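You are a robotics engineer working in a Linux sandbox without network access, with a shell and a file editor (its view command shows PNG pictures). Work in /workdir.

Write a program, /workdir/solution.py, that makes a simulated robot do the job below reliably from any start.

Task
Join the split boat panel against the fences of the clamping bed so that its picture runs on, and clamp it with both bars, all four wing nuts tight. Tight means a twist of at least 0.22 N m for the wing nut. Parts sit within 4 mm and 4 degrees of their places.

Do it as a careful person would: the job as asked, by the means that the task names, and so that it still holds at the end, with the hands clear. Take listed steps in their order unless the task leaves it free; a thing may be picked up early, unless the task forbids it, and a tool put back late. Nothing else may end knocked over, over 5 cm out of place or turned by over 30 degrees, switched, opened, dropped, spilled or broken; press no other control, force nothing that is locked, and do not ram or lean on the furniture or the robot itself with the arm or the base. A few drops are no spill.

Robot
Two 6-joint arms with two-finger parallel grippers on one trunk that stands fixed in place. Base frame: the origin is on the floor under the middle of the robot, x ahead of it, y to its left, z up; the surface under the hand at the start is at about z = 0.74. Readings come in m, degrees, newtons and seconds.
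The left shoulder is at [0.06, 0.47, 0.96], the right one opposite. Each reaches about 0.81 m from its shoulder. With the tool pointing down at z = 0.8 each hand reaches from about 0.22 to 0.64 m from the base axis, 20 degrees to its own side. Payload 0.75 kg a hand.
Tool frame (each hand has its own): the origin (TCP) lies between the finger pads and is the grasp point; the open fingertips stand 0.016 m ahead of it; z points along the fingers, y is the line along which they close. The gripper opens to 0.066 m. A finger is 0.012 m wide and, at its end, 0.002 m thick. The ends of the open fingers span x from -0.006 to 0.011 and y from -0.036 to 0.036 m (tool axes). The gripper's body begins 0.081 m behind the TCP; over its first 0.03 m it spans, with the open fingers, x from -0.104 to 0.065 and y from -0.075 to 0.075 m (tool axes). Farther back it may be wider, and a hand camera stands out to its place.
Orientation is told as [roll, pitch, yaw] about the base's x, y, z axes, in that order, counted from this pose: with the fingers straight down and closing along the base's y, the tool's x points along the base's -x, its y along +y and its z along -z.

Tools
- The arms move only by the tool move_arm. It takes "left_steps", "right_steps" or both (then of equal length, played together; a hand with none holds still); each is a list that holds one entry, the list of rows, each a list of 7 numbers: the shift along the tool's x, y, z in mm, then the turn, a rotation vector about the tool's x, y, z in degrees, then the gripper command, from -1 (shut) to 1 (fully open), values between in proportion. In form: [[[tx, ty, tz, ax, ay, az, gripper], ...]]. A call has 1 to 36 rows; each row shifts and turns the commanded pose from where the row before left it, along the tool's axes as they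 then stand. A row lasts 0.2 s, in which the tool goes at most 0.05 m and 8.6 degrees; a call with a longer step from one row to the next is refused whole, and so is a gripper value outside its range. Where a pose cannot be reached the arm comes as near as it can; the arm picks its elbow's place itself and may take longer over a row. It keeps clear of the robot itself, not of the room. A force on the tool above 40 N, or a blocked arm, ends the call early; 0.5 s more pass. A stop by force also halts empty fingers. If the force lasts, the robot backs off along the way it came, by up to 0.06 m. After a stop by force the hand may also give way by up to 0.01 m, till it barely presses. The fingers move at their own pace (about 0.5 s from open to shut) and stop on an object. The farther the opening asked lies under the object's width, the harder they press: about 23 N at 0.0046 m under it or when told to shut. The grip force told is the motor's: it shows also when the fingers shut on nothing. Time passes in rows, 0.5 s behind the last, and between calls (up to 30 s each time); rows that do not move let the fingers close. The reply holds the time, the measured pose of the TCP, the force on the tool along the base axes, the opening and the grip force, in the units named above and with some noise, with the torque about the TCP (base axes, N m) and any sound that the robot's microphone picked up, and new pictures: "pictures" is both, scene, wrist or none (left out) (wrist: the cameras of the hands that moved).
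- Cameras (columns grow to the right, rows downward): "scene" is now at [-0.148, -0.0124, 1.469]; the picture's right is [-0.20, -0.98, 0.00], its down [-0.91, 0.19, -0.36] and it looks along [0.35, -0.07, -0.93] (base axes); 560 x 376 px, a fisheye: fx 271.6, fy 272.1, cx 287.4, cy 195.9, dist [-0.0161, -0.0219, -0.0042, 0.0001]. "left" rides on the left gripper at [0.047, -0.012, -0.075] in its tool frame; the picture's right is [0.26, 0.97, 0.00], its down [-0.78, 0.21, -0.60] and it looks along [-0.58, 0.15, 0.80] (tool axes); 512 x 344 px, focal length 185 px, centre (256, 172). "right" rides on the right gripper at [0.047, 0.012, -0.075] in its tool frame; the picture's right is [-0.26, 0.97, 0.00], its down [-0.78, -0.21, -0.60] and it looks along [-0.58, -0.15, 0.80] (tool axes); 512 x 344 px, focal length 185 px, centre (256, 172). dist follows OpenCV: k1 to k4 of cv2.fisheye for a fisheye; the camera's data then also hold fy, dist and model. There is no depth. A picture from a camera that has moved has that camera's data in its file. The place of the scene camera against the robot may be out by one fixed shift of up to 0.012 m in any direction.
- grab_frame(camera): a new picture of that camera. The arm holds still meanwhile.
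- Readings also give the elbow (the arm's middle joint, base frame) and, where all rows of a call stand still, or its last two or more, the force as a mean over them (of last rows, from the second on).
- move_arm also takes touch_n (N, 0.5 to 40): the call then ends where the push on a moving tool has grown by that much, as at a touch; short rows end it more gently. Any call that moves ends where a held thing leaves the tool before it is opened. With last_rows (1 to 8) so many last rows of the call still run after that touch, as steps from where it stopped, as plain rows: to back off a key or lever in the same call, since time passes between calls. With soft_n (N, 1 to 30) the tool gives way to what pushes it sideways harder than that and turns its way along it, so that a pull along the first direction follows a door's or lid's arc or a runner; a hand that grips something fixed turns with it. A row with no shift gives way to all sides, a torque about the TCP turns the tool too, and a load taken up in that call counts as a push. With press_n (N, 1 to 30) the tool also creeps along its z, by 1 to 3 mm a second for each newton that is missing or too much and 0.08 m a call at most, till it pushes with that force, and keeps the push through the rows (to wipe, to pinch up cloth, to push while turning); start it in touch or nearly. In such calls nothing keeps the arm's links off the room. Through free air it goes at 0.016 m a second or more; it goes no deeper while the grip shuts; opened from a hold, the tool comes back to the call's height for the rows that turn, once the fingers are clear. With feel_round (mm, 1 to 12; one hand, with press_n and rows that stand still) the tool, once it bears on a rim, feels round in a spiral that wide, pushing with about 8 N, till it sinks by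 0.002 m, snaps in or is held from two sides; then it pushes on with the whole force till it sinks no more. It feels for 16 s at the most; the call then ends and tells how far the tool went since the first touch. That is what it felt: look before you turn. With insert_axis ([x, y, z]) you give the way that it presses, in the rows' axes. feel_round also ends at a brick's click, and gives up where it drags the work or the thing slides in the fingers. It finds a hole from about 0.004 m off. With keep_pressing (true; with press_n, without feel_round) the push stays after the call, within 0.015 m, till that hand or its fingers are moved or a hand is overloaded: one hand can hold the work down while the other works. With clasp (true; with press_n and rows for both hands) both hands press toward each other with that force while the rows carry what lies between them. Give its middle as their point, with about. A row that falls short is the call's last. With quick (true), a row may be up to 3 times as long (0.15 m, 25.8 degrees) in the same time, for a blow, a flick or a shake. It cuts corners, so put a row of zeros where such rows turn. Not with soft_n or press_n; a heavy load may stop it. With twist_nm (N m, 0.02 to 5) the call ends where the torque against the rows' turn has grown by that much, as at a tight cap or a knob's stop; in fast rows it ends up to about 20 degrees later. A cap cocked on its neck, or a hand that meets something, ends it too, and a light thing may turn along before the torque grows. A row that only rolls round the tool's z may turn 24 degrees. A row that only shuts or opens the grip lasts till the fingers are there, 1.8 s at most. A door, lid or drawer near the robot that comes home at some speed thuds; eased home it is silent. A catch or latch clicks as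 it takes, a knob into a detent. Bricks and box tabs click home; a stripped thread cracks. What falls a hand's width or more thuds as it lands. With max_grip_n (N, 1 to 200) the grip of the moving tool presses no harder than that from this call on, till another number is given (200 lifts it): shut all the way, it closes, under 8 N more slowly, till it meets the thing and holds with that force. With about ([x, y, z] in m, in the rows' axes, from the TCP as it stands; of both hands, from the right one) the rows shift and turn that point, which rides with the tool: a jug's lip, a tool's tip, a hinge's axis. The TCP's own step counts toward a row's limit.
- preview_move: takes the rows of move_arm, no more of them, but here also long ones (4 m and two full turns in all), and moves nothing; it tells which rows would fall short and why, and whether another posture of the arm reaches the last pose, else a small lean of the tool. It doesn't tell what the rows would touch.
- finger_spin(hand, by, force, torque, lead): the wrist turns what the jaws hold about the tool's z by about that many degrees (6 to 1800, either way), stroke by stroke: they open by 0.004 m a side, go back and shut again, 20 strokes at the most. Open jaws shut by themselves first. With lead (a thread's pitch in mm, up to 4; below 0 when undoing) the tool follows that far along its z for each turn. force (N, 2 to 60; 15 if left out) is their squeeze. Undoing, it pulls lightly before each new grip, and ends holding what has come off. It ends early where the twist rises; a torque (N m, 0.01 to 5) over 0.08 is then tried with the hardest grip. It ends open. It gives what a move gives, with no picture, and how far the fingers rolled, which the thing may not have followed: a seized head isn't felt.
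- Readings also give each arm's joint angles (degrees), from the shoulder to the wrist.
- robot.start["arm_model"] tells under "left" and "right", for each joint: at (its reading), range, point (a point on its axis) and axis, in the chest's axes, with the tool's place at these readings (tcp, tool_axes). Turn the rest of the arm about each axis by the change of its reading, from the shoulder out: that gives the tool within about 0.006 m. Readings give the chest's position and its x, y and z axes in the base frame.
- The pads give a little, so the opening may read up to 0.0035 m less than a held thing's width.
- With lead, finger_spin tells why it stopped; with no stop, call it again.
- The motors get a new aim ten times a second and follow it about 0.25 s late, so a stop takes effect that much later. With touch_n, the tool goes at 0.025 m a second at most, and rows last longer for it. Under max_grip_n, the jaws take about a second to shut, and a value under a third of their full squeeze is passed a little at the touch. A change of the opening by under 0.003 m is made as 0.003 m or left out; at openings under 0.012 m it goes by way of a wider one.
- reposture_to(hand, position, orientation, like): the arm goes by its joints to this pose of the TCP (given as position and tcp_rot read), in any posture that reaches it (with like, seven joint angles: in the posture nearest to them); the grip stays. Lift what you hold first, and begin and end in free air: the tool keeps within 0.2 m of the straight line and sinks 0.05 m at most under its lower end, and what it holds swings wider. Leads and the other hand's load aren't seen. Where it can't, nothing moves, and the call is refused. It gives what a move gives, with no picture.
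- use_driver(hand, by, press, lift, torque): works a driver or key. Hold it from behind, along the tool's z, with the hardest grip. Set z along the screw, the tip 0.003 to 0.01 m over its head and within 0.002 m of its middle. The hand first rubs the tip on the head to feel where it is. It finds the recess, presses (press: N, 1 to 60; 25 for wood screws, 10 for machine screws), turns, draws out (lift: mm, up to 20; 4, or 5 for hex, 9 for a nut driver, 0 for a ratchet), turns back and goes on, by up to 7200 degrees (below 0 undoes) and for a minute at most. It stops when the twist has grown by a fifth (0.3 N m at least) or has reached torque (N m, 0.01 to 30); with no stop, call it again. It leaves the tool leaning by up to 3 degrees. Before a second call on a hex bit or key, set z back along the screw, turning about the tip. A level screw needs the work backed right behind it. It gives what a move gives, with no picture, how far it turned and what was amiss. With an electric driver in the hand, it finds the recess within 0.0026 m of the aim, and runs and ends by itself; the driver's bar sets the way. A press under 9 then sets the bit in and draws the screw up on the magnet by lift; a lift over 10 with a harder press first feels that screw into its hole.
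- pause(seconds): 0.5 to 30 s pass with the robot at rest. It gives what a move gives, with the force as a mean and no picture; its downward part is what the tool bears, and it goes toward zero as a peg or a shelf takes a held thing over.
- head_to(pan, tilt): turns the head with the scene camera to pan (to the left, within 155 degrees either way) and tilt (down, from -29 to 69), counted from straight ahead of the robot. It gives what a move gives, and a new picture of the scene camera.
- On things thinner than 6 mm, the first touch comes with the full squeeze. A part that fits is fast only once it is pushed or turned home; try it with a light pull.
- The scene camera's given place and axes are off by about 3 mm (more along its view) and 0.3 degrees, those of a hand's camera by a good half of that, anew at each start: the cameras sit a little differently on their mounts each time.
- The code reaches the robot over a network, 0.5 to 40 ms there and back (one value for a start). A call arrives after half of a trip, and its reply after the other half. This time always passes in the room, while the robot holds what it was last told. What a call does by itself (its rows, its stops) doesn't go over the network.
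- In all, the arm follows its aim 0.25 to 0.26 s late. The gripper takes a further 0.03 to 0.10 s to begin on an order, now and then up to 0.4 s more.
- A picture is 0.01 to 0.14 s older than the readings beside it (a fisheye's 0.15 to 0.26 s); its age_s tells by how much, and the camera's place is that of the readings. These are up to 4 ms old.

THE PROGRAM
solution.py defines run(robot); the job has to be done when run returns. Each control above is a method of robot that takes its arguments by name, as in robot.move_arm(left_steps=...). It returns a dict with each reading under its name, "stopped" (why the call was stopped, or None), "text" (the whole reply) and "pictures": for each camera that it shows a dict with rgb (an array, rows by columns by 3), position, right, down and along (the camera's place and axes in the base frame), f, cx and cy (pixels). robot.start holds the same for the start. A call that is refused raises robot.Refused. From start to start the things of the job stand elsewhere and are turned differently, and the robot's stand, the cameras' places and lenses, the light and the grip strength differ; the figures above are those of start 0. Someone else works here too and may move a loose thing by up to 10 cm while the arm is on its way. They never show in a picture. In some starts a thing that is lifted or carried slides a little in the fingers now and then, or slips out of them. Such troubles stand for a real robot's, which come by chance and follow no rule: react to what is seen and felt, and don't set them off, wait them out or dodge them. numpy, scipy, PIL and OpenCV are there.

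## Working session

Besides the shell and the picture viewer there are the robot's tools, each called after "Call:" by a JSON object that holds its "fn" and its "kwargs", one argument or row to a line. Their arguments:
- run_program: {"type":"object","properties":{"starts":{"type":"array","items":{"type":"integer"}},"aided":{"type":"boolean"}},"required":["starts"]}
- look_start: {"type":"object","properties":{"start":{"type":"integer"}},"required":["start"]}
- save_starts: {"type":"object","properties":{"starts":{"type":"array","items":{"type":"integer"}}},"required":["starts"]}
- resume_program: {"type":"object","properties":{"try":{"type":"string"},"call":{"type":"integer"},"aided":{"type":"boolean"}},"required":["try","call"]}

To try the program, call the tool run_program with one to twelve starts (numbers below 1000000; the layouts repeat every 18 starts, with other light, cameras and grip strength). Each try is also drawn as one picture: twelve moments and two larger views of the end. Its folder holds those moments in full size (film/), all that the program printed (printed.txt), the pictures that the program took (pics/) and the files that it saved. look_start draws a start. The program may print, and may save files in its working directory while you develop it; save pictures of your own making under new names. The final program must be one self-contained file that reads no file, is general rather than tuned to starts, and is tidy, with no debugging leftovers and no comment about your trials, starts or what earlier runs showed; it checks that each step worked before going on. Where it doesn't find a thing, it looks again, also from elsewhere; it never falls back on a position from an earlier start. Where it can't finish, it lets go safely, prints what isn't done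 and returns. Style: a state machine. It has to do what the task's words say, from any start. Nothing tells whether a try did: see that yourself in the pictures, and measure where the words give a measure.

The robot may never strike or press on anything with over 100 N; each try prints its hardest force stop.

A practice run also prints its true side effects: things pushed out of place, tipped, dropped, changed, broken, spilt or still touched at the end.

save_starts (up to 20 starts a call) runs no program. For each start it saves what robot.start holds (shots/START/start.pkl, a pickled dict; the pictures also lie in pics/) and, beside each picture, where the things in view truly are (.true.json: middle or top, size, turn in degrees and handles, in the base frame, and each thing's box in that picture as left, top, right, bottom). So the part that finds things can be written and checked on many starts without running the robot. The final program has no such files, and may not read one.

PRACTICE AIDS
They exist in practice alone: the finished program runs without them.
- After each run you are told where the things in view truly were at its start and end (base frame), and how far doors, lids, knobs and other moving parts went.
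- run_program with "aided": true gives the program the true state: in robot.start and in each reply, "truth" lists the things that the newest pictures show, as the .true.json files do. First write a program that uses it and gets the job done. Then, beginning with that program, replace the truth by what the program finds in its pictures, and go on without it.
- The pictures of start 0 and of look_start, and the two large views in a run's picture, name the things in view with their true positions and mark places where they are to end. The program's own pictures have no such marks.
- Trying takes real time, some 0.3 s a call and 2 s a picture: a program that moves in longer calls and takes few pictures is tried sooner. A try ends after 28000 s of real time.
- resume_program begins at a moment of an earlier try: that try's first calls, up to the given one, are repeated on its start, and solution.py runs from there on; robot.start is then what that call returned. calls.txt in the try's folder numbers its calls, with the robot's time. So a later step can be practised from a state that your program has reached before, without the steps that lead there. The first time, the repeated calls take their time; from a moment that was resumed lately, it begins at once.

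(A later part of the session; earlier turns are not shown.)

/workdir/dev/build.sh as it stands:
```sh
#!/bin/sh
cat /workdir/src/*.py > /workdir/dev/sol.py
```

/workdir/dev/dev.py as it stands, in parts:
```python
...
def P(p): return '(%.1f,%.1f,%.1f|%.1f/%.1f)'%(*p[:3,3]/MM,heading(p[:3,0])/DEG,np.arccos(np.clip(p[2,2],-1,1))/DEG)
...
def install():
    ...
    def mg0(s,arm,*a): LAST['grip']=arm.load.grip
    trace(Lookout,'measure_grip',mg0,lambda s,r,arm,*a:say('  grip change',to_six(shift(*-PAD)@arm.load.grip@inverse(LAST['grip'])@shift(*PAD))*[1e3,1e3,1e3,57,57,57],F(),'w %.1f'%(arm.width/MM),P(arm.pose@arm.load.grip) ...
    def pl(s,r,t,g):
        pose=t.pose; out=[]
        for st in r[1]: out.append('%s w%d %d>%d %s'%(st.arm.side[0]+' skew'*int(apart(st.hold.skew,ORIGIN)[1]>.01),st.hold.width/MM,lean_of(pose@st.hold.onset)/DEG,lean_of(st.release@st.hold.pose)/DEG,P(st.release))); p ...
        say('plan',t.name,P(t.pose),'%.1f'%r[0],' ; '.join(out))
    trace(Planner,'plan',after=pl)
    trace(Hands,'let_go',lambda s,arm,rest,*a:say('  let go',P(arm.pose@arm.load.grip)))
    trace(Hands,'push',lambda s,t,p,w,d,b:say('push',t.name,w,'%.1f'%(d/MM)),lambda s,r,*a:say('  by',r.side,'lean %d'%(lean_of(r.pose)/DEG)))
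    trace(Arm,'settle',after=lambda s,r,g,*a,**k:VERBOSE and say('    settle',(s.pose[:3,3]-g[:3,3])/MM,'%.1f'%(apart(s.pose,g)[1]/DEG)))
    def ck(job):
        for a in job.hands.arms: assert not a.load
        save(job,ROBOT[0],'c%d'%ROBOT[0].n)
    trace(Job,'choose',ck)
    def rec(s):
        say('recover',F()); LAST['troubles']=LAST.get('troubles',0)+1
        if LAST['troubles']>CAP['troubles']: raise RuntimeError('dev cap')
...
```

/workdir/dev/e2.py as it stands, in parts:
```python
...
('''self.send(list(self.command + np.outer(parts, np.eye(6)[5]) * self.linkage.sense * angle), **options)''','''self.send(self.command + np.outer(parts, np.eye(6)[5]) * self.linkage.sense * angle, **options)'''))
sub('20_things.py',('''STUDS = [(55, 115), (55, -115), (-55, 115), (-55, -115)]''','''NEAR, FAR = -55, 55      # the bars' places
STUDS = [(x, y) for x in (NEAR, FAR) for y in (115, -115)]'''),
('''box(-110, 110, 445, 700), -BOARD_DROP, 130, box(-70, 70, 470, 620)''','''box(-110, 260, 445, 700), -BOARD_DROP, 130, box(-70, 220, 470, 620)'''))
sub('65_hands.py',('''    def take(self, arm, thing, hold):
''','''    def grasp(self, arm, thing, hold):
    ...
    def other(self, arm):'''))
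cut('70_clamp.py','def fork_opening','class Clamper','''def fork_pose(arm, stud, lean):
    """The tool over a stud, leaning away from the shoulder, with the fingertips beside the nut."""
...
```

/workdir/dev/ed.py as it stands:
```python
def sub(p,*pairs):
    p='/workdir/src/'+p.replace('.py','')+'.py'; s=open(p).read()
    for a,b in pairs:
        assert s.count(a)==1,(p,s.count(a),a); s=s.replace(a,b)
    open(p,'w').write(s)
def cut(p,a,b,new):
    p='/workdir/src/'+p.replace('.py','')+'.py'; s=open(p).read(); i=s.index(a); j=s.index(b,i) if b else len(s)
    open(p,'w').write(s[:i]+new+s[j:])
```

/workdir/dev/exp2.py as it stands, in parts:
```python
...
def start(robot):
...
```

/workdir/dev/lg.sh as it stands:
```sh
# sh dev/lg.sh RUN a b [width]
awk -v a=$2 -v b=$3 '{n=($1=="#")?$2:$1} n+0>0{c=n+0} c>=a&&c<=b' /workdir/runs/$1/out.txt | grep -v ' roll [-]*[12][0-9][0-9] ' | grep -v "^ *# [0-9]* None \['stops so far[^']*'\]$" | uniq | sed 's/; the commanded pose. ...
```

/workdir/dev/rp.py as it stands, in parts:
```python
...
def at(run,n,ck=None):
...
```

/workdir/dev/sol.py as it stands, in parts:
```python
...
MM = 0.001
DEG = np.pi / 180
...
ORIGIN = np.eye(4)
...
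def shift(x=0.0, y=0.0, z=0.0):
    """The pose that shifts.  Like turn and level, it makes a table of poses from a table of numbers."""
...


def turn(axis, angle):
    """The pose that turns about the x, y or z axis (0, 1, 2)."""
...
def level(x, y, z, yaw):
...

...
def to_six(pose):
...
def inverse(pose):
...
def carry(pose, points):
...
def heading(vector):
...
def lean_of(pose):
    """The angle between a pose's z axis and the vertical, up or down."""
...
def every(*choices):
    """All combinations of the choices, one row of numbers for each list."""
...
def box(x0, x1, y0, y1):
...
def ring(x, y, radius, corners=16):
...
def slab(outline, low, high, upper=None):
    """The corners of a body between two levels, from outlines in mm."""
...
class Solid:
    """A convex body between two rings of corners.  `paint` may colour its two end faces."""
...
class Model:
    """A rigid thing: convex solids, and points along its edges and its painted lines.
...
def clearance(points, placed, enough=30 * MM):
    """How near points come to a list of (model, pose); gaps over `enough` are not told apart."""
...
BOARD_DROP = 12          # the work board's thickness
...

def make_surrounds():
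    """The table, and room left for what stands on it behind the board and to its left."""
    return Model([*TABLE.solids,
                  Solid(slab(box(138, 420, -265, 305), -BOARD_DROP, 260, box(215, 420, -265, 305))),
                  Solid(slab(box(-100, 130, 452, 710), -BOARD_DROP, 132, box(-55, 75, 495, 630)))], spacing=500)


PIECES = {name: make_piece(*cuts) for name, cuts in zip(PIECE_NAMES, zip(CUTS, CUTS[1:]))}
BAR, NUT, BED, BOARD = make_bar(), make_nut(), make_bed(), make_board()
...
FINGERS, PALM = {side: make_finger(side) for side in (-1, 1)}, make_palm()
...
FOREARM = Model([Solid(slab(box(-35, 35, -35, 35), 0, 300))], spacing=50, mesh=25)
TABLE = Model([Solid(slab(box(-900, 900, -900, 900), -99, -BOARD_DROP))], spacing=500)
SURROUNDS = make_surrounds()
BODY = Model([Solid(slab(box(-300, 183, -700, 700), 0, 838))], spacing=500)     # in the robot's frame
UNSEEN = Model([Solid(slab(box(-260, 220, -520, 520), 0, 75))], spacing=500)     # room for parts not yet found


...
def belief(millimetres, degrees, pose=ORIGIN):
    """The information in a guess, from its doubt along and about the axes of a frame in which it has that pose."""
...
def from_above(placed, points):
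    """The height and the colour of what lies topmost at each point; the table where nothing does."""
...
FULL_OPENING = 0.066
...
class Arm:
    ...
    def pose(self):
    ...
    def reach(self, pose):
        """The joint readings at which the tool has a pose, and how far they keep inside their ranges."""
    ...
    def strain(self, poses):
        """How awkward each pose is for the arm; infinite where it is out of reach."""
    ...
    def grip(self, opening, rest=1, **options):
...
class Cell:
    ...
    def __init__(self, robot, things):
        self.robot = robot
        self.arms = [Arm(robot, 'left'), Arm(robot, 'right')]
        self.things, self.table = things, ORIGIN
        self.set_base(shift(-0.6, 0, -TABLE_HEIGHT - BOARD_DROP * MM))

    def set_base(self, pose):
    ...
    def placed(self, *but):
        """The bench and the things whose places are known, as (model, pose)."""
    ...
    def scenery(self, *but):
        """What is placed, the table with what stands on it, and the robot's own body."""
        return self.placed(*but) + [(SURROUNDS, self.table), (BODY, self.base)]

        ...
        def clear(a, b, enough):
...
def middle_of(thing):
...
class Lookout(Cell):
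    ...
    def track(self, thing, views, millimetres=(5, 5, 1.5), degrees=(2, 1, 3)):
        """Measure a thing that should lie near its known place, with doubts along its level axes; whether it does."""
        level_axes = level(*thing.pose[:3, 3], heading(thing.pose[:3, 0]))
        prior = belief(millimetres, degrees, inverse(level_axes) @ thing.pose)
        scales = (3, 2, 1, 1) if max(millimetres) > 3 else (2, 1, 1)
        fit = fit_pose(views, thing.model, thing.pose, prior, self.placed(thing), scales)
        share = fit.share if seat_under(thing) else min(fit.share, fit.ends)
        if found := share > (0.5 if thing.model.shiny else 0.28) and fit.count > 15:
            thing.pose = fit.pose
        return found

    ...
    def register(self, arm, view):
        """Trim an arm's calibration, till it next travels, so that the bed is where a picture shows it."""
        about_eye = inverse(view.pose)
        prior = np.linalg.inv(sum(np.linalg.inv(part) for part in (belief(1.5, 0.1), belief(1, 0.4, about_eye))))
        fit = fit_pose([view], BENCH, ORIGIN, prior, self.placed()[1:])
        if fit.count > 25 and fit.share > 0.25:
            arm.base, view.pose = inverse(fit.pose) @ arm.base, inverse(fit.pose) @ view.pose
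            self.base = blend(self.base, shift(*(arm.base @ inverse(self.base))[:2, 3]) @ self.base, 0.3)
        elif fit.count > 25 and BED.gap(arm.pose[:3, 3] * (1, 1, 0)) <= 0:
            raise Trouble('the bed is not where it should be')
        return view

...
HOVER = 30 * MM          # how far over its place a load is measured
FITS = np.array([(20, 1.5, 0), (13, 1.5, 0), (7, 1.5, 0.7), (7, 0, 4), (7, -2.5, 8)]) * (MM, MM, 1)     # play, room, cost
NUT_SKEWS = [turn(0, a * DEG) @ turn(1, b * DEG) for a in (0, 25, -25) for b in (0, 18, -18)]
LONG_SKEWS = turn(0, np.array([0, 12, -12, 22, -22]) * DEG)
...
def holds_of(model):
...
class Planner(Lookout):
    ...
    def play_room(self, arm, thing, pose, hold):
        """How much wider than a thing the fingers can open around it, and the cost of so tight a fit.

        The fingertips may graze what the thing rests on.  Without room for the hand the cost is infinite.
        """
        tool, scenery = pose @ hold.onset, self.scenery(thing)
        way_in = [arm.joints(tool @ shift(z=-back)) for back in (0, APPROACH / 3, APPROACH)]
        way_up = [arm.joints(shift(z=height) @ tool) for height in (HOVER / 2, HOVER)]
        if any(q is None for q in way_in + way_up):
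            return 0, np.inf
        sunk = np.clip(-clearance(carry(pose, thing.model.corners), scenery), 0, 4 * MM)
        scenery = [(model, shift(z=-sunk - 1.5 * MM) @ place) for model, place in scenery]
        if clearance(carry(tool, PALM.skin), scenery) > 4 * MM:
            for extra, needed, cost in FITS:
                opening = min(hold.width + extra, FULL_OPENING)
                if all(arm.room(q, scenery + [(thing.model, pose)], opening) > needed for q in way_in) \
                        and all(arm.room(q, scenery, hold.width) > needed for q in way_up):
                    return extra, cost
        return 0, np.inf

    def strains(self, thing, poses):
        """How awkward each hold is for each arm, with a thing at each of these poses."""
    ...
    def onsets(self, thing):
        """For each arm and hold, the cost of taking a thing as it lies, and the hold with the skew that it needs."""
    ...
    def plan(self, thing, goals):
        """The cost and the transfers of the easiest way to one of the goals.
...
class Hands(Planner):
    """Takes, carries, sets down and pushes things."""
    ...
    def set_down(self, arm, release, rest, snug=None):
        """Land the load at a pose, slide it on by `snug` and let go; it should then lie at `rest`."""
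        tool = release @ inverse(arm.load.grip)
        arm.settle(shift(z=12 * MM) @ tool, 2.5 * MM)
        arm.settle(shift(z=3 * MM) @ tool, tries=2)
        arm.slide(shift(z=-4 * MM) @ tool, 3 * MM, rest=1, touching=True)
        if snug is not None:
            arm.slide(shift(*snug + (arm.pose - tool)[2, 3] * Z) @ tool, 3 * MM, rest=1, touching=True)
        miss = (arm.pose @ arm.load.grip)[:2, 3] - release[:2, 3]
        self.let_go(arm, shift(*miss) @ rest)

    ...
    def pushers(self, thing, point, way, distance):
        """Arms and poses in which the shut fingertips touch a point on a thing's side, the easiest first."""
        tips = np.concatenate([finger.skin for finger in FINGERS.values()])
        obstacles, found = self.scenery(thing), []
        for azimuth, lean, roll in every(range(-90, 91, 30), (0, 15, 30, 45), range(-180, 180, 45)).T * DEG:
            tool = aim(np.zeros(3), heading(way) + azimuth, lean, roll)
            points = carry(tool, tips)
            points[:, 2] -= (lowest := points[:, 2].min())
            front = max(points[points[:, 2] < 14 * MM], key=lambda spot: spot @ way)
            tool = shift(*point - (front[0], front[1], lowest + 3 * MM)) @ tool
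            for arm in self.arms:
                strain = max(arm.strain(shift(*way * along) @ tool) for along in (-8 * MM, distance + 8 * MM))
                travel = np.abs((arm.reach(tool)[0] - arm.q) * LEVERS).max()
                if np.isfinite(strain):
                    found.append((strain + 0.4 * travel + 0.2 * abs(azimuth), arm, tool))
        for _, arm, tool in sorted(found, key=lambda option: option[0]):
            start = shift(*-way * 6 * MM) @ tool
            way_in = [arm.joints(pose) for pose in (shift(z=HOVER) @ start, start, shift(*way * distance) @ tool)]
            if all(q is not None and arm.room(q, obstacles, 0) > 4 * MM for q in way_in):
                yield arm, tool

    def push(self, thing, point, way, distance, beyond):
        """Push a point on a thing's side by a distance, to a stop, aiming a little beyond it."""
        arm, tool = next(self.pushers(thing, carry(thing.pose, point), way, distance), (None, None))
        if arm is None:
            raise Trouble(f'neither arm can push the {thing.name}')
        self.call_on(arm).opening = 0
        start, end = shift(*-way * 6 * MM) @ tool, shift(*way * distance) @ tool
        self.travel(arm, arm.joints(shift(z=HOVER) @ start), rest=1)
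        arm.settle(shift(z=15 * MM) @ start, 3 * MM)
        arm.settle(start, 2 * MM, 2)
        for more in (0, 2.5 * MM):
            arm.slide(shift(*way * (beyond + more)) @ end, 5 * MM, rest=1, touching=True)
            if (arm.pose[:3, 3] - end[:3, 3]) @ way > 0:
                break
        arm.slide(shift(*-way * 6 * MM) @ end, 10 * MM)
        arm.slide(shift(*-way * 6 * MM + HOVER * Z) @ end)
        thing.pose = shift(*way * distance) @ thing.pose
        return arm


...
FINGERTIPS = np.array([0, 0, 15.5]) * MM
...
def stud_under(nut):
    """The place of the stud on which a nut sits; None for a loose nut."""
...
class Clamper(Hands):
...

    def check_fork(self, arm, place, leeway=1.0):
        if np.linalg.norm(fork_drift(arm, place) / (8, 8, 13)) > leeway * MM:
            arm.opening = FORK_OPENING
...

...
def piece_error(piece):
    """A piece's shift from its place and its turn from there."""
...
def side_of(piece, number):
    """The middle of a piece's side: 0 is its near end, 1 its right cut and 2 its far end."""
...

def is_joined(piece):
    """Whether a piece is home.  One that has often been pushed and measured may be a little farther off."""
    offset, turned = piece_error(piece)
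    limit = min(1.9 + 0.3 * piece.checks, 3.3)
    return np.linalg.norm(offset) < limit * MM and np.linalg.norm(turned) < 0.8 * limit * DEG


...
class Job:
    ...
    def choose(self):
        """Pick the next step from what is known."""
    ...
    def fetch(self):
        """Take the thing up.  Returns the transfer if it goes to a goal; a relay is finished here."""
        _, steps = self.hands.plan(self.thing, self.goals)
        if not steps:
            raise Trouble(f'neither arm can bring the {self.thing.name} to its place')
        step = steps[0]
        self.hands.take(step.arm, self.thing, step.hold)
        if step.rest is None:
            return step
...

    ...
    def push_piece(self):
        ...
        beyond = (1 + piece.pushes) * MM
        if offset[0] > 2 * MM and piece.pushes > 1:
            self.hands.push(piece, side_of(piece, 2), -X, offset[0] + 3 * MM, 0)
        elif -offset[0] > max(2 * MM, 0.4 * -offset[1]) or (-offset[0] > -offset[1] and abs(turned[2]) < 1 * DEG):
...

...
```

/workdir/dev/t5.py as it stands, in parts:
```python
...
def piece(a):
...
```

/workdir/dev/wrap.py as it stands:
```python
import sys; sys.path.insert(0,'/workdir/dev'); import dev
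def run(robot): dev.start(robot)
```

View /workdir/v/a.png

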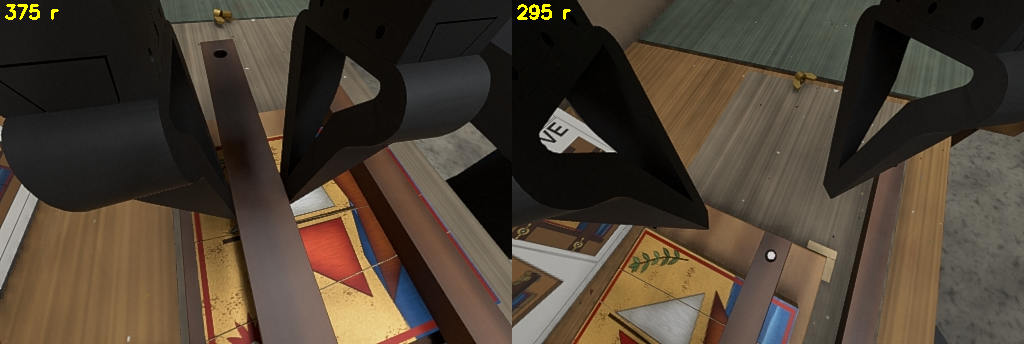

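```bash
cd /workdir; cp -r src src_bak8; cd dev; cat > /tmp/e.py <<'E'
from ed import *
sub('65_hands',
('''        """Land the load at a pose, slide it on by `snug` and let go; it should then lie at `rest`."""''',
 '''        """Land the load at a pose, let it fall flat, slide it on by `snug` and let go; it should then lie at `rest`."""'''),
('''        if snug is not None:
''','''        if snug is not None:
            arm.grip(arm.width + 7 * MM)
            arm.grip(0)
'''),
('every(range(-90, 91, 30), (0, 15, 30, 45)','every(range(-180, 180, 30), (0, 15, 30, 45)'),
('0.2 * abs(azimuth), arm','0.2 * azimuth ** 2, arm'),
('''        thing.pose = shift(*way * distance) @ thing.pose
        return arm
''','''        thing.pose = shift(*way * distance) @ thing.pose
'''))
sub('55_keep',
('(belief(1.5, 0.1), belief(1, 0.4, about_eye))','(belief((1.8, 1.8, 0.3), 0.1), belief(0.2, 0.4, about_eye))'),
('fit.count > 15:','fit.count > 40:'))
sub('60_plan',
('''FITS = np.array([(20, 1.5, 0), (13, 1.5, 0), (7, 1.5, 0.7), (7, 0, 4), (7, -2.5, 8)]) * (MM, MM, 1)     # play, room, cost
''','''PLAYS = ((20 * MM, 0), (13 * MM, 0), (7 * MM, 0.7))     # how much wider than a thing the fingers open, and the cost
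'''),
('''        if clearance(carry(tool, PALM.skin), scenery) > 4 * MM:
            for extra, needed, cost in FITS:
                opening = min(hold.width + extra, FULL_OPENING)
                if all(arm.room(q, scenery + [(thing.model, pose)], opening) > needed for q in way_in) \\
                        and all(arm.room(q, scenery, hold.width) > needed for q in way_up):
                    return extra, cost
        return 0, np.inf
''','''        if clearance(carry(tool, PALM.skin), scenery) < 4 * MM:
            return 0, np.inf
        above, tight = min(arm.room(q, scenery, hold.width) for q in way_up), []
        for extra, cost in PLAYS:
            opening = min(hold.width + extra, FULL_OPENING)
            room = min(above, *(arm.room(q, scenery + [(thing.model, pose)], opening) for q in way_in))
            if room > 1.5 * MM:
                return extra, cost
            tight.append((room, extra))
        room, extra = max(tight)
        return (extra, 6 - room / MM) if room > -2.5 * MM else (0, np.inf)
'''))
sub('90_job',
('''def is_joined(piece):
    """Whether a piece is home.  One that has often been pushed and measured may be a little farther off."""
    offset, turned = piece_error(piece)
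    limit = min(1.9 + 0.3 * piece.checks, 3.3)
    return np.linalg.norm(offset) < limit * MM and np.linalg.norm(turned) < 0.8 * limit * DEG
''','''def leeway(piece):
    """How many millimetres a piece may be off; a little more once it has often been pushed and measured."""
    return min(1.9 + 0.3 * piece.checks, 3.3)


def is_on_fence(piece):
    """Whether a piece has been measured so far ahead that its end must lie on the far fence."""
    return piece.checks > 0 and piece_error(piece)[0][0] > 0.5 * leeway(piece) * MM


def is_joined(piece):
    offset, turned = map(np.linalg.norm, piece_error(piece))
    return offset < leeway(piece) * MM and turned < 0.8 * leeway(piece) * DEG and not is_on_fence(piece)
'''),
('''        if offset[0] > 2 * MM and piece.pushes > 1:
            self.hands.push(piece, side_of(piece, 2), -X, offset[0] + 3 * MM, 0)''',
'''        if is_on_fence(piece):
            self.hands.push(piece, side_of(piece, 2) + 6 * MM * Z, -X, offset[0] + 5 * MM, 0)'''))
sub('70_clamp',('def check_fork(self, arm, place, leeway=1.0)','def check_fork(self, arm, place, factor=1.0)'),('> leeway * MM:','> factor * MM:'))
E
python3 - < /tmp/e.py; sed -i "s/lambda s,r,\*a:say('  by',r.side,'lean %d'%(lean_of(r.pose)\/DEG)))/lambda s,r,*a:say('  by',*['%s lean %d'%(r.side,lean_of(r.pose)\/DEG) for r in s.arms if r.pose[2,3]<.12]))/" dev.py; grep -n "'  by'" dev.py; sh build.sh; cat > /tmp/s.py <<'E'
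from rp import *
import dev; dev.VERBOSE=False
for run,n in(('049_start117',231),('049_start109',196),('049_start108',200)):
    job=at(run,n); h=job.hands
    for t in job.pieces:
        t.pose=shift(.003)@PIECES[t.name][1]
    for t in job.pieces:
        t0=time.time(); o=next(h.pushers(t,carry(t.pose,side_of(t,2)+6*MM*Z),-X,.008),None)
        print(run,t.name,o and (o[0].side,lean_of(o[1])/DEG,heading(o[1][:3,2])/DEG,carry(o[1],FINGERTIPS)/MM),'%.1f s'%(time.time()-t0))
job=at('049_start99',611); h=job.hands; t=[x for x in job.nuts if x.pose[1,3]>.3][0]
t0=time.time(); c,sk=h.onsets(t); print(time.time()-t0)
for (a,k),hold in sk.items(): print(a,k,c[a,k].round(1),(to_six(hold.skew)[3:]/DEG).round(),h.play_room(h.arms[a],t,t.pose,hold))
E
python3 - < /tmp/s.py | cut -c1-200
```

```text
39:    trace(Hands,'push',lambda s,t,p,w,d,b:say('push',t.name,w,'%.1f'%(d/MM)),lambda s,r,*a:say('  by',*['%s lean %d'%(r.side,lean_of(r.pose)/DEG) for r in s.arms if r.pose[2,3]<.12]))
049_start117 sun piece None 0.2 s
049_start117 red sail piece None 0.2 s
049_start117 white sail piece None 0.2 s
049_start117 sprig piece None 0.2 s
049_start109 sun piece ('left', np.float64(29.99999999999999), np.float64(-60.00000000000001), array([114.83,  57.42,  37.5 ])) 0.2 s
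049_start109 red sail piece ('right', np.float64(45.00000000000001), np.float64(29.99999999999998), array([123.51,  25.77,  39.36])) 0.2 s
049_start109 white sail piece ('right', np.float64(45.00000000000001), np.float64(29.99999999999998), array([134.23,  -1.56,  37.5 ])) 0.2 s
049_start109 sprig piece ('right', np.float64(29.99999999999999), np.float64(60.00000000000004), array([114.03, -49.75,  33.35])) 0.2 s
049_start108 sun piece ('left', np.float64(29.99999999999999), np.float64(-60.00000000000001), array([114.83,  57.42,  37.5 ])) 0.2 s
049_start108 red sail piece ('left', np.float64(29.99999999999999), np.float64(-60.00000000000001), array([114.83,  13.27,  37.5 ])) 0.2 s
049_start108 white sail piece ('left', np.float64(29.99999999999999), np.float64(-29.99999999999999), array([117.98, -20.76,  37.5 ])) 0.2 s
049_start108 sprig piece ('left', np.float64(45.00000000000001), np.float64(-60.00000000000001), array([119.24, -72.66,  39.36])) 0.2 s
0.17152667045593262
0 86 10.6 [-25.   0.   0.] (0.013000000000000001, np.float64(5.5928881196060285))
0 87 11.1 [-25.   0.   0.] (0.013000000000000001, np.float64(5.592888119606188))
0 107 6.3 [-25.   0.   0.] (0.013000000000000001, 0)
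0 108 5.0 [-25.   0.   0.] (0.02, 0)
0 109 5.5 [-25.   0.   0.] (0.02, 0)
```

```bash
cd /workdir/dev; cat > /tmp/s.py <<'E'
from rp import *
import dev; dev.VERBOSE=False
for n in (611,628):
    job=at('049_start99',n); h=job.hands; t=[x for x in job.nuts if x.pose[1,3]>.3][0]
    job.choose(); c,st=h.plan(t,job.goals)
    if st: print(P(t.pose),to_six(st[0].hold.skew)[3:]/DEG,h.play_room(st[0].arm,t,t.pose,st[0].hold))
    c,sk=h.onsets(t)
    for (a,k),hold in sk.items(): print(a,k,c[a,k].round(1),(to_six(hold.skew)[3:]/DEG).round(),h.play_room(h.arms[a],t,t.pose,hold))
E
python3 - < /tmp/s.py | cut -c1-200
```

```text
 611  1061 plan wing nut (239.6,427.6,-3.0|-179.1/88.9) 30.0 l skew w11 46>40 (-80.0,330.0,9.3|30.0/90.0) ; l w42 40>25 (0.0,260.0,3.8|150.0/24.0) ; l w18 19>19 (55.0,115.0,69.0|165.0/0.0)
(239.6,427.6,-3.0|-179.1/88.9) [-25.   0.   0.] (0.013000000000000001, np.float64(5.592888119606188))
0 86 10.6 [-25.   0.   0.] (0.013000000000000001, np.float64(5.5928881196060285))
0 87 11.1 [-25.   0.   0.] (0.013000000000000001, np.float64(5.592888119606188))
0 107 6.3 [-25.   0.   0.] (0.013000000000000001, 0)
0 108 5.0 [-25.   0.   0.] (0.02, 0)
0 109 5.5 [-25.   0.   0.] (0.02, 0)
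 628  1104 plan wing nut (271.3,431.2,-4.1|167.8/89.3) inf 
```

```bash
cd /workdir/dev; cat > /tmp/s.py <<'E'
from rp import *
import dev; dev.VERBOSE=False
job=at('049_start99',611); h=job.hands; t=[x for x in job.nuts if x.pose[1,3]>.3][0]
holds=holds_of(NUT); job.choose(); c,st=h.plan(t,job.goals)
rel=st[0].release; arm=h.arms[0]
s=h.strains(t,[rel])[0,0]
for k in (86,87,108,109):
    print(k,s[k],h.play_room(arm,t,rel,holds[k]),holds[k].cost,np.allclose(holds[k].pose,st[0].hold.pose))
print(t.troubles)
E
python3 - < /tmp/s.py | cut -c1-200
```

```text
 611  1061 plan wing nut (239.6,427.6,-3.0|-179.1/88.9) 30.0 l skew w11 46>40 (-80.0,330.0,9.3|30.0/90.0) ; l w42 40>25 (0.0,260.0,3.8|150.0/24.0) ; l w18 19>19 (55.0,115.0,69.0|165.0/0.0)
86 0.9061143 (0.02, np.float64(6.705872608392998)) 0.6 False
87 1.4382033 (0.02, 0) 0.6 True
108 0.90530413 (0.02, np.float64(6.297422551991603)) 0.95 False
109 1.4372164 (0.02, np.float64(4.552249714844784)) 0.95 False
0
```

```bash
cd /workdir; cat src/00_head.py | sed -n 1,115p; grep -n "^def \|^class \|    def " src/10_solids.py
```

```text
"""Join the split boat panel on the clamping bed and clamp it with two bars and four wing nuts.

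The program is a state machine (class Job).  Beneath it lie models of the things, a fit of those
models to camera pictures, and a layer that plans and plays moves of the two soft arms.
Poses are 4 x 4 matrices in the bed's frame, in metres; the drawings of the things are in mm.
"""
import functools
import itertools
from dataclasses import dataclass, field, replace

import cv2
import numpy as np
from scipy.optimize import least_squares, linprog
from scipy.spatial.transform import Rotation

MM = 0.001
DEG = np.pi / 180
X, Y, Z = np.eye(3)
ORIGIN = np.eye(4)


# ------------------------------------------------------------------------------------ geometry

def shift(x=0.0, y=0.0, z=0.0):
    """The pose that shifts.  Like turn and level, it makes a table of poses from a table of numbers."""
    pose = np.zeros(np.broadcast(x, y, z).shape + (4, 4)) + ORIGIN
    pose[..., 0, 3], pose[..., 1, 3], pose[..., 2, 3] = x, y, z
    return pose


def turn(axis, angle):
    """The pose that turns about the x, y or z axis (0, 1, 2)."""
    i, j = (axis + 1) % 3, (axis + 2) % 3
    pose = np.zeros(np.shape(angle) + (4, 4)) + ORIGIN
    pose[..., i, i] = pose[..., j, j] = np.cos(angle)
    pose[..., j, i] = np.sin(angle)
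    pose[..., i, j] = -pose[..., j, i]
    return pose


def level(x, y, z, yaw):
    return shift(x, y, z) @ turn(2, yaw)


def to_pose(six):
    """The pose of a shift and a rotation vector."""
    pose = shift(*six[:3])
    pose[:3, :3] = cv2.Rodrigues(np.array(six[3:], float))[0]
    return pose


def to_six(pose):
    return np.r_[pose[:3, 3], Rotation.from_matrix(pose[:3, :3]).as_rotvec()]


def inverse(pose):
    back = np.eye(4)
    back[:3, :3] = pose[:3, :3].T
    back[:3, 3] = -pose[:3, :3].T @ pose[:3, 3]
    return back


def carry(pose, points):
    return np.asarray(points) @ pose[:3, :3].T + pose[:3, 3]


def frame(axes, origin):
    """The pose with the given (nearly orthogonal) axes and origin."""
    u, _, v = np.linalg.svd(np.array(axes, float).T)
    pose = shift(*origin)
    pose[:3, :3] = u @ v
    return pose


def apart(a, b):
    """Distance and angle between two poses."""
    cosine = (np.sum(a[:3, :3] * b[:3, :3]) - 1) / 2
    return np.linalg.norm(a[:3, 3] - b[:3, 3]), np.arccos(np.clip(cosine, -1, 1))


def blend(a, b, part):
    return a @ to_pose(to_six(inverse(a) @ b) * part)


def unit(vectors):
    return vectors / (np.linalg.norm(vectors, axis=-1, keepdims=True) + 1e-12)


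def wrap(angle, period=2 * np.pi):
    return (angle + period / 2) % period - period / 2


def heading(vector):
    return np.arctan2(vector[..., 1], vector[..., 0])


def lean_of(pose):
    """The angle between a pose's z axis and the vertical, up or down."""
    return np.arccos(np.minimum(np.abs(pose[..., 2, 2]), 1))


def every(*choices):
    """All combinations of the choices, one row of numbers for each list."""
    return np.array(list(itertools.product(*choices)), float).T


def box(x0, x1, y0, y1):
    return [(x0, y0), (x1, y0), (x1, y1), (x0, y1)]


def ring(x, y, radius, corners=16):
    angles = np.arange(corners) * 2 * np.pi / corners
    return np.c_[x + radius * np.cos(angles), y + radius * np.sin(angles)]


8:def slab(outline, low, high, upper=None):
14:class Solid:
17:    def __init__(self, rings, top=(0, 0, 0), side=(0, 0, 0), smooth=False, paint=None):
35:    def hit(self, origin, rays):
44:    def gap(self, points):
48:    def skin(self, spacing):
50:        def between(a, b):
60:class Model:
66:    def __init__(self, solids, lines=(), spacing=1.0, mesh=6.0, shiny=False):
83:    def skin(self):
86:    def gap(self, points):
90:def clearance(points, placed, enough=30 * MM):
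101:def cast(placed, origin, rays):
```

```bash
cd /workdir/dev; cat > /tmp/e.py <<'E'
from ed import *
sub('60_plan',('(extra, 6 - room / MM)','(extra, 10 - 2 * room / MM)'))
sub('65_hands',('''        thing.pose = shift(*way * distance) @ thing.pose
''','''        thing.pose = shift(*way * distance) @ thing.pose

    def shove(self, thing, distance=35 * MM):
        """Push a thing that no hand can take a little way, as nearly toward a roomy place as can be done."""
        middle, scenery = middle_of(thing), self.scenery(thing)
        skin = carry(thing.pose, thing.model.skin) - middle
        roomy = np.array([-60, np.copysign(250, middle[1]), 0]) * MM
        for way in sorted(np.c_[ring(0, 0, 1, 12), np.zeros(12)], key=lambda way: way @ (middle - roomy)):
            point = middle + way * np.min(skin[np.abs(np.cross(skin, way)[:, 2]) < 10 * MM] @ way)
            if all(clearance(skin + middle + 4 * MM * Z + way * distance * part, scenery) > 0 for part in (0.3, 0.6, 1)) \\
                    and any(self.pushers(thing, point, way, distance)):
                return self.push(thing, carry(inverse(thing.pose), point), way, distance, 0)
'''))
sub('90_job',('''        if not steps:
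''','''        if not steps:
            if self.thing.troubles:
                self.hands.shove(self.thing)
'''))
E
python3 - < /tmp/e.py; sh build.sh; ls ../runs/049_start99/*.ck | sed 's/.*\///' | tr '\n' ' '; cat > ../solution.py <<'E'
import sys; sys.path.insert(0,'/workdir/dev'); import dev
def run(robot):
    dev.CAP['time']=220
    dev.start(robot,resume=('049_start99',628))
E
sed -n 626,630p ../runs/049_start99/calls.txt | cut -c1-100
```

```text
c1033.ck c1067.ck c1078.ck c109.ck c1095.ck c1121.ck c125.ck c140.ck c156.ck c166.ck c185.ck c195.ck c212.ck c229.ck c239.ck c243.ck c272.ck c276.ck c278.ck c301.ck c303.ck c308.ck c340.ck c344.ck c346.ck c351.ck c366.ck c371.ck c386.ck c391.ck c414.ck c454.ck c459.ck c475.ck c480.ck c503.ck c554.ck c578.ck c591.ck c606.ck c611.ck c622.ck c628.ck c631.ck c636.ck c639.ck c644.ck c647.ck c65.ck c652.ck c655.ck c660.ck c663.ck c668.ck c683.ck c701.ck c707.ck c721.ck c726.ck c740.ck c745.ck c766.ck c803.ck c808.ck c82.ck c823.ck c828.ck c845.ck c850.ck c97.ck c983.ck 626 1099.1 s grab_frame
627 1104.0 s move_arm
628 1104.1 s grab_frame
629 1109.0 s move_arm
630 1111.9 s move_arm
```

Call:
{"fn": "resume_program", "kwargs": {
  "try": "049_start99",
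  "call": 628,
  "aided": true
}}

```text
start 99: the program ran to its end; ended at 1104 s after 0 calls; force stops 0; side effects: none; picture: runs/050_start99/film.png
truly, at the start (base frame, m): sun piece middle [0.628, -0.383, 0.762], turned -90.0 degrees; red sail piece middle [0.628, 0.116, 0.762], turned -90.0 degrees; white sail piece middle [0.628, -0.3, 0.762], turned -90.0 degrees; sprig piece middle [0.688, 0.231, 0.762], turned -84.0 degrees; clamping bar middle [0.458, 0.042, 0.762], turned 78.0 degrees; clamping bar middle [0.468, -0.255, 0.762], turned -90.0 degrees; wing nut middle [0.718, 0.334, 0.749], turned 180.0 degrees; wing nut middle [0.62, -0.451, 0.761], turned 36.0 degrees; wing nut middle [0.548, 0.32, 0.75], turned -122.0 degrees; wing nut middle [0.489, -0.458, 0.761], turned -105.0 degrees; clamp work board middle [0.594, -0.095, 0.749], turned -90.0 degrees; clamping bed middle [0.623, -0.095, 0.786], turned -90.0 degrees
truly, at the end (base frame, m): sun piece middle [0.466, -0.038, 0.782], turned -91.0 degrees; red sail piece middle [0.465, -0.076, 0.782], turned -91.0 degrees; white sail piece middle [0.464, -0.12, 0.782], turned -92.0 degrees; sprig piece middle [0.463, -0.159, 0.782], turned -92.0 degrees; clamping bar middle [0.52, -0.1, 0.802], turned 89.0 degrees; clamping bar middle [0.41, -0.097, 0.802], turned 89.0 degrees; wing nut middle [0.748, 0.338, 0.749], turned 166.0 degrees; wing nut middle [0.407, -0.211, 0.824], turned 52.0 degrees; wing nut middle [0.326, -0.458, 0.761], turned -106.0 degrees; blue work t-shirt middle [0.632, 0.453, 0.784], its own corners (two of the hem, then the upper outer ends) [[0.726, 0.461, 0.744], [0.621, 0.434, 0.742], [0.713, 0.581, 0.752], [0.701, 0.393, 0.741]],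 the middle of its top edge [0.522, 0.484, 0.744], 12% lying open
```

```bash
cd /workdir; ls runs | tail -3; cat runs/050_start99/out.txt | tail -20 | cut -c1-200; cat solution.py; grep -c "def shove" dev/sol.py
```

```text
049_start96
049_start99
050_start99
  File "/workdir/dev/rec.py", line 21, in recorded
    try: yield r
         ^^^^^^^
  File "/workdir/dev/dev.py", line 70, in start
    (then or Job.run)(job)
    ~~~~~~~~~~~~~~~~~^^^^^
  File "/workdir/dev/sol.py", line 2131, in run
    self.state = self.state()
                 ~~~~~~~~~~^^
  File "/workdir/dev/dev.py", line 11, in g
    if before: before(s,*a,**k)
               ~~~~~~^^^^^^^^^^
  File "/workdir/dev/dev.py", line 46, in rec
    say('recover',F()); LAST['troubles']=LAST.get('troubles',0)+1
                  ~^^
  File "/workdir/dev/dev.py", line 26, in F
    def F(): f=LAST['fit']; return 's%.2f n%d'%(f.share,f.count)
               ~~~~^^^^^^^
KeyError: 'fit'
real 2 cpu 3
import sys; sys.path.insert(0,'/workdir/dev'); import dev
def run(robot):
    dev.CAP['time']=220
    dev.start(robot,resume=('049_start99',628))
1
```

```bash
cd /workdir/dev; sed -i "s/^def F(): f=LAST\['fit'\]; return 's%.2f n%d'%(f.share,f.count)/def F(): f=LAST.get('fit'); return 's%.2f n%d'%(f.share,f.count) if f else ''/" dev.py; grep -n "^def F" dev.py
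```

```text
26:def F(): f=LAST.get('fit'); return 's%.2f n%d'%(f.share,f.count) if f else ''
```

Call:
{"fn": "resume_program", "kwargs": {
  "try": "049_start99",
  "call": 628,
  "aided": true
}}

```text
start 99: the program ran to its end; ended at 1270 s after 64 calls; force stops 0; side effects: none; picture: runs/051_start99/film.png
truly, at the start (base frame, m): sun piece middle [0.628, -0.383, 0.762], turned -90.0 degrees; red sail piece middle [0.628, 0.116, 0.762], turned -90.0 degrees; white sail piece middle [0.628, -0.3, 0.762], turned -90.0 degrees; sprig piece middle [0.688, 0.231, 0.762], turned -84.0 degrees; clamping bar middle [0.458, 0.042, 0.762], turned 78.0 degrees; clamping bar middle [0.468, -0.255, 0.762], turned -90.0 degrees; wing nut middle [0.718, 0.334, 0.749], turned 180.0 degrees; wing nut middle [0.62, -0.451, 0.761], turned 36.0 degrees; wing nut middle [0.548, 0.32, 0.75], turned -122.0 degrees; wing nut middle [0.489, -0.458, 0.761], turned -105.0 degrees; clamp work board middle [0.594, -0.095, 0.749], turned -90.0 degrees; clamping bed middle [0.623, -0.095, 0.786], turned -90.0 degrees
truly, at the end (base frame, m): sun piece middle [0.466, -0.038, 0.782], turned -91.0 degrees; red sail piece middle [0.465, -0.076, 0.782], turned -91.0 degrees; white sail piece middle [0.464, -0.12, 0.782], turned -92.0 degrees; sprig piece middle [0.463, -0.159, 0.782], turned -92.0 degrees; clamping bar middle [0.52, -0.1, 0.802], turned 89.0 degrees; clamping bar middle [0.41, -0.097, 0.802], turned 89.0 degrees; wing nut middle [0.748, 0.338, 0.749], turned 166.0 degrees; wing nut middle [0.407, -0.211, 0.824], turned 52.0 degrees; wing nut middle [0.326, -0.458, 0.761], turned -106.0 degrees; blue work t-shirt middle [0.632,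 0.453, 0.784], its own corners (two of the hem, then the upper outer ends) [[0.726, 0.461, 0.744], [0.621, 0.434, 0.742], [0.713, 0.581, 0.752], [0.701, 0.393, 0.741]], the middle of its top edge [0.522, 0.484, 0.744], 12% lying open
```

```bash
cd /workdir/dev; sh lg.sh 051_start99 628 640 150 | head -12; cat > /tmp/s.py <<'E'
from rp import *
import dev; dev.VERBOSE=False
job=at('049_start99',628); h=job.hands; thing=[x for x in job.nuts if x.pose[1,3]>.3][0]; arm=h.arms[0]
middle, scenery = middle_of(thing), h.scenery(thing); distance=.035
skin = carry(thing.pose, thing.model.skin) - middle
print(middle/MM,(skin+middle)[:,2].min()/MM,h.table[:3,3]/MM)
tips = np.concatenate([finger.skin for finger in FINGERS.values()])
for way in np.c_[ring(0, 0, 1, 12), np.zeros(12)]:
    point = middle + way * np.min(skin[np.abs(np.cross(skin, way)[:, 2]) < 10 * MM] @ way)
    rooms=[]
    for azimuth, lean, roll in every(range(-180, 180, 30), (0, 15, 30, 45), range(-180, 180, 45)).T * DEG:
        tool = aim(np.zeros(3), heading(way) + azimuth, lean, roll)
        points = carry(tool, tips); points[:, 2] -= (lowest := points[:, 2].min())
        front = max(points[points[:, 2] < 14 * MM], key=lambda spot: spot @ way)
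        tool = shift(*point - (front[0], front[1], lowest + 3 * MM)) @ tool
        if np.isfinite(max(arm.strain(shift(*way * along) @ tool) for along in (-8 * MM, distance + 8 * MM))):
            q=arm.reach(tool)[0]; rooms.append((round(arm.room(q,scenery,0)/MM,1),round(clearance(carry(tool,tips),scenery)/MM,1)))
    print(round(heading(way)/DEG),[round(clearance(skin + middle + 4 * MM * Z + way * distance * part, scenery)/MM,1) for part in (.3,1)],len(rooms),max(rooms,default=0))
E
python3 - < /tmp/s.py | sed 's/np.float64//g' | cut -c1-200
```

```text
 628 0 plan wing nut (271.3,431.2,-4.1|167.8/89.3) inf 
Trouble: neither arm can bring the wing nut to its place.
 628 0 recover 
 631 1113 bench moved (0.1,0.2,-0.2|-0.0/0.2) s0.45 n146 now [459.5 -98.87] [0.465, -0.098, 0.786]
 636 1125 identify win(270.2,430.7,-2.9|166.4/90.3)
 636 1125 plan wing nut (270.2,430.7,-2.9|166.4/90.3) inf 
Trouble: neither arm can bring the wing nut to its place.
 636 1125 recover s0.83 n240
 639 1138 bench moved (0.0,-0.1,-0.5|0.0/0.2) s0.46 n142 now [459.54 -98.99] [0.465, -0.098, 0.786]
[273.34 440.51  -3.96] -13.376218887621386 [159.     6.74   0.  ]
0 [(2.6), (2.6)] 2 ((-59.1), (-23.8))
30 [(-0.4), (2.6)] 4 ((-17.7), (5.0))
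60 [(-4.1), (-4.2)] 10 ((-7.1), (5.0))
90 [(-5.6), (-14.1)] 5 ((-6.1), (5.0))
120 [(-4.3), (-14.2)] 0 0
150 [(-0.7), (-12.0)] 0 0
180 [(2.6), (2.6)] 0 0
-150 [(2.6), (2.6)] 0 0
-120 [(2.6), (2.6)] 1 ((-46.2), (-18.2))
-90 [(2.6), (2.6)] 12 ((-49.2), (-22.5))
-60 [(2.6), (2.6)] 8 ((-58.9), (-43.8))
-30 [(2.6), (2.6)] 8 ((-57.1), (-39.6))
```

```bash
cd /workdir/dev; cat > /tmp/s.py <<'E'
from rp import *
import dev; dev.VERBOSE=False
rng=np.random.default_rng(0)
done=[]
Hands.push=lambda s,t,p,w,d,b: done.append(w)
for run,n in(('049_start111',420),('049_start125',420),('049_start108',420)):
    job=at(run,n); h=job.hands; t=[x for x in job.nuts if not stud_under(x)][0]; t.known=True
    others=h.placed(t); N=bad=ok=0; t0=time.time()
    while time.time()-t0<60:
        st=level(rng.uniform(-.17,.11),rng.uniform(-.19,.19),0,rng.uniform(0,6.3))@turn(0,rng.choice([0,np.pi/2,np.pi/2]))
        pts=carry(st,NUT.skin); hs=from_above(others,pts)[0]
        if np.ptp(hs)>1*MM: continue
        t.pose=shift(z=hs.max()-pts[:,2].min())@st; N+=1
        c,_=h.onsets(t)
        if not np.isfinite(c.min()):
            bad+=1; done.clear(); h.shove(t); ok+=len(done); print(P(t.pose),[round(heading(w)/DEG) for w in done])
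    print(run,N,bad,ok)
E
python3 - < /tmp/s.py | cut -c1-200 | tail -40
```

```text
049_start111 72 0 0
049_start125 64 0 0
049_start108 70 0 0
```

```bash
cd /workdir/dev; cat > /tmp/e.py <<'E'
from ed import *
cut('65_hands','\n    def shove',None,'\n\n')
sub('90_job',('''            if self.thing.troubles:
                self.hands.shove(self.thing)
''',''),
('''        _, steps = self.hands.plan(self.thing, self.goals)
        if not steps''','''        self.hands.cloth_give = min(self.thing.troubles // 2, 2) * 20 * MM
        _, steps = self.hands.plan(self.thing, self.goals)
        if not steps'''))
cut('20_things','def make_surrounds','PIECES = {','')
sub('20_things',('''SURROUNDS = make_surrounds()
BODY = Model([Solid(slab(box(-300, 183, -700, 700), 0, 838))], spacing=500)     # in the robot's frame
UNSEEN = Model([Solid(slab(box(-260, 220, -520, 520), 0, 75))], spacing=500)     # room for parts not yet found
''','''CARD = zone(box(138, 420, -265, 305), -BOARD_DROP, 260, box(215, 420, -265, 305))     # stands behind the board
CLOTH = zone(box(-100, 130, 452, 710), -BOARD_DROP, 132, box(-55, 75, 495, 630))      # lies to its left
BODY = zone(box(-300, 183, -700, 700), 0, 838)      # the robot's, in its own frame
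UNSEEN = zone(box(-260, 220, -520, 520), 0, 75)     # room for parts not yet found
'''),
('TABLE = Model([Solid(slab(box(-900, 900, -900, 900), -99, -BOARD_DROP))], spacing=500)','TABLE = zone(box(-900, 900, -900, 900), -99, -BOARD_DROP)'),
('PIECES = {','''def zone(*shape):
    """A plain block for the arms to keep out of."""
    return Model([Solid(slab(*shape))], spacing=500)


PIECES = {'''))
sub('50_cell',('''        return self.placed(*but) + [(SURROUNDS, self.table), (BODY, self.base)]''',
'''        cloth = CLOTH, self.table @ shift(y=self.cloth_give)
        return self.placed(*but) + [(TABLE, self.table), (CARD, self.table), cloth, (BODY, self.base)]'''),
('''        self.things, self.table = things, ORIGIN
''','''        self.things, self.table = things, ORIGIN
        self.cloth_give = 0     # how much nearer to the soft cloth a hand may come for a thing that is hard to get
'''))
E
python3 - < /tmp/e.py; sh build.sh; grep -n "SURROUNDS" sol.py *.py | head; tail -5 ../src/65_hands.py | cat -A | cut -c1-80; sed -n '/^def make_palm/,/^BAR, NUT/p' sol.py; cat > /tmp/s.py <<'E'
from rp import *
import dev; dev.VERBOSE=False
for n in (611,628):
  for g in (0,.02,.04):
    job=at('049_start99',n); h=job.hands; t=[x for x in job.nuts if x.pose[1,3]>.3][0]; h.cloth_give=g
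    job.choose(); c,st=h.plan(t,job.goals)
E
python3 - < /tmp/s.py | cut -c1-230; cp wrap.py ../solution.py
```

```text
sol.py:723:            if SURROUNDS.gap(point + 20 * MM * Z) > -10 * MM:
sol.py:786:    ground[SURROUNDS.gap(chart.points) < -20 * MM] = 0
nplan.py:30:        r={n:round(min(arm.room(q,o,hold.width+7*MM) for q in way)/MM,1) for n,o in dict(bench=[(BENCH,dn)],table=[(TABLE,dn)],sur=[(Model(SURROUNDS.solids[1:],spacing=500),dn@H.table)],own=[(NUT,nut.pose)]).items()}
rec.py:42:    return dict(NUT=sol.NUT,BAR=sol.BAR,BENCH=sol.BENCH,SURROUNDS=sol.SURROUNDS,**{n:m for n,(m,_) in sol.PIECES.items()})
sol.py:723:            if SURROUNDS.gap(point + 20 * MM * Z) > -10 * MM:
sol.py:786:    ground[SURROUNDS.gap(chart.points) < -20 * MM] = 0
why.py:12:        print('  ',arm.side[0],'w%d lean %d strain %.1f'%(hold.width/MM,lean_of(tool)/DEG,st[a,h]),{n:round(min(arm.room(q,o,op) for q in way)/MM,1) for n,o in dict(bench=H.placed(nut),table=[(TABLE,ORIGIN)],sur=[(SURROUNDS,ORIGIN)],own=[(NUT,nut.pose)]).items()},H.play_room(arm,nut,nut.pose,hold))
        arm.slide(shift(*-way * 6 * MM) @ end, 10 * MM)$
        arm.slide(shift(*-way * 6 * MM + HOVER * Z) @ end)$
        thing.pose = shift(*way * distance) @ thing.pose$
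$
$
def make_palm():
    """The rest of the hand in the tool's frame: rail, the two cameras and the wrist."""
    return Model([Solid(slab(box(-27, 27, -72, 72), -108, -79)),
                  Solid(slab(box(27, 68, -24, 24), -98, -71)),
                  Solid(slab(box(-95, -27, -23, 23), -135, -96, box(-104, -60, -23, 23))),
                  Solid(slab(box(-30, 30, -30, 30), -220, -108))], spacing=50, mesh=12)


def zone(*shape):
    """A plain block for the arms to keep out of."""
    return Model([Solid(slab(*shape))], spacing=500)


PIECES = {name: make_piece(*cuts) for name, cuts in zip(PIECE_NAMES, zip(CUTS, CUTS[1:]))}
BAR, NUT, BED, BOARD = make_bar(), make_nut(), make_bed(), make_board()Traceback (most recent call last):
  File "<stdin>", line 5, in <module>
  File "/workdir/dev/rp.py", line 25, in at
    job=load(r,r.run+'/c%d.ck'%ck)
  File "/workdir/dev/rec.py", line 48, in load
    with open(path,'rb') as f: u=_U(f); u.robot=robot; o=u.load()
                                                         ~~~~~~^^
  File "/workdir/dev/rec.py", line 44, in persistent_load
    def persistent_load(s,k): return s.robot if k=='robot' else models()[k]
                                                                ~~~~~~^^
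  File "/workdir/dev/rec.py", line 42, in models
    return dict(NUT=sol.NUT,BAR=sol.BAR,BENCH=sol.BENCH,SURROUNDS=sol.SURROUNDS,**{n:m for n,(m,_) in sol.PIECES.items()})
                                                                  ^^^^^^^^^^^^^
AttributeError: module 'sol' has no attribute 'SURROUNDS'
```

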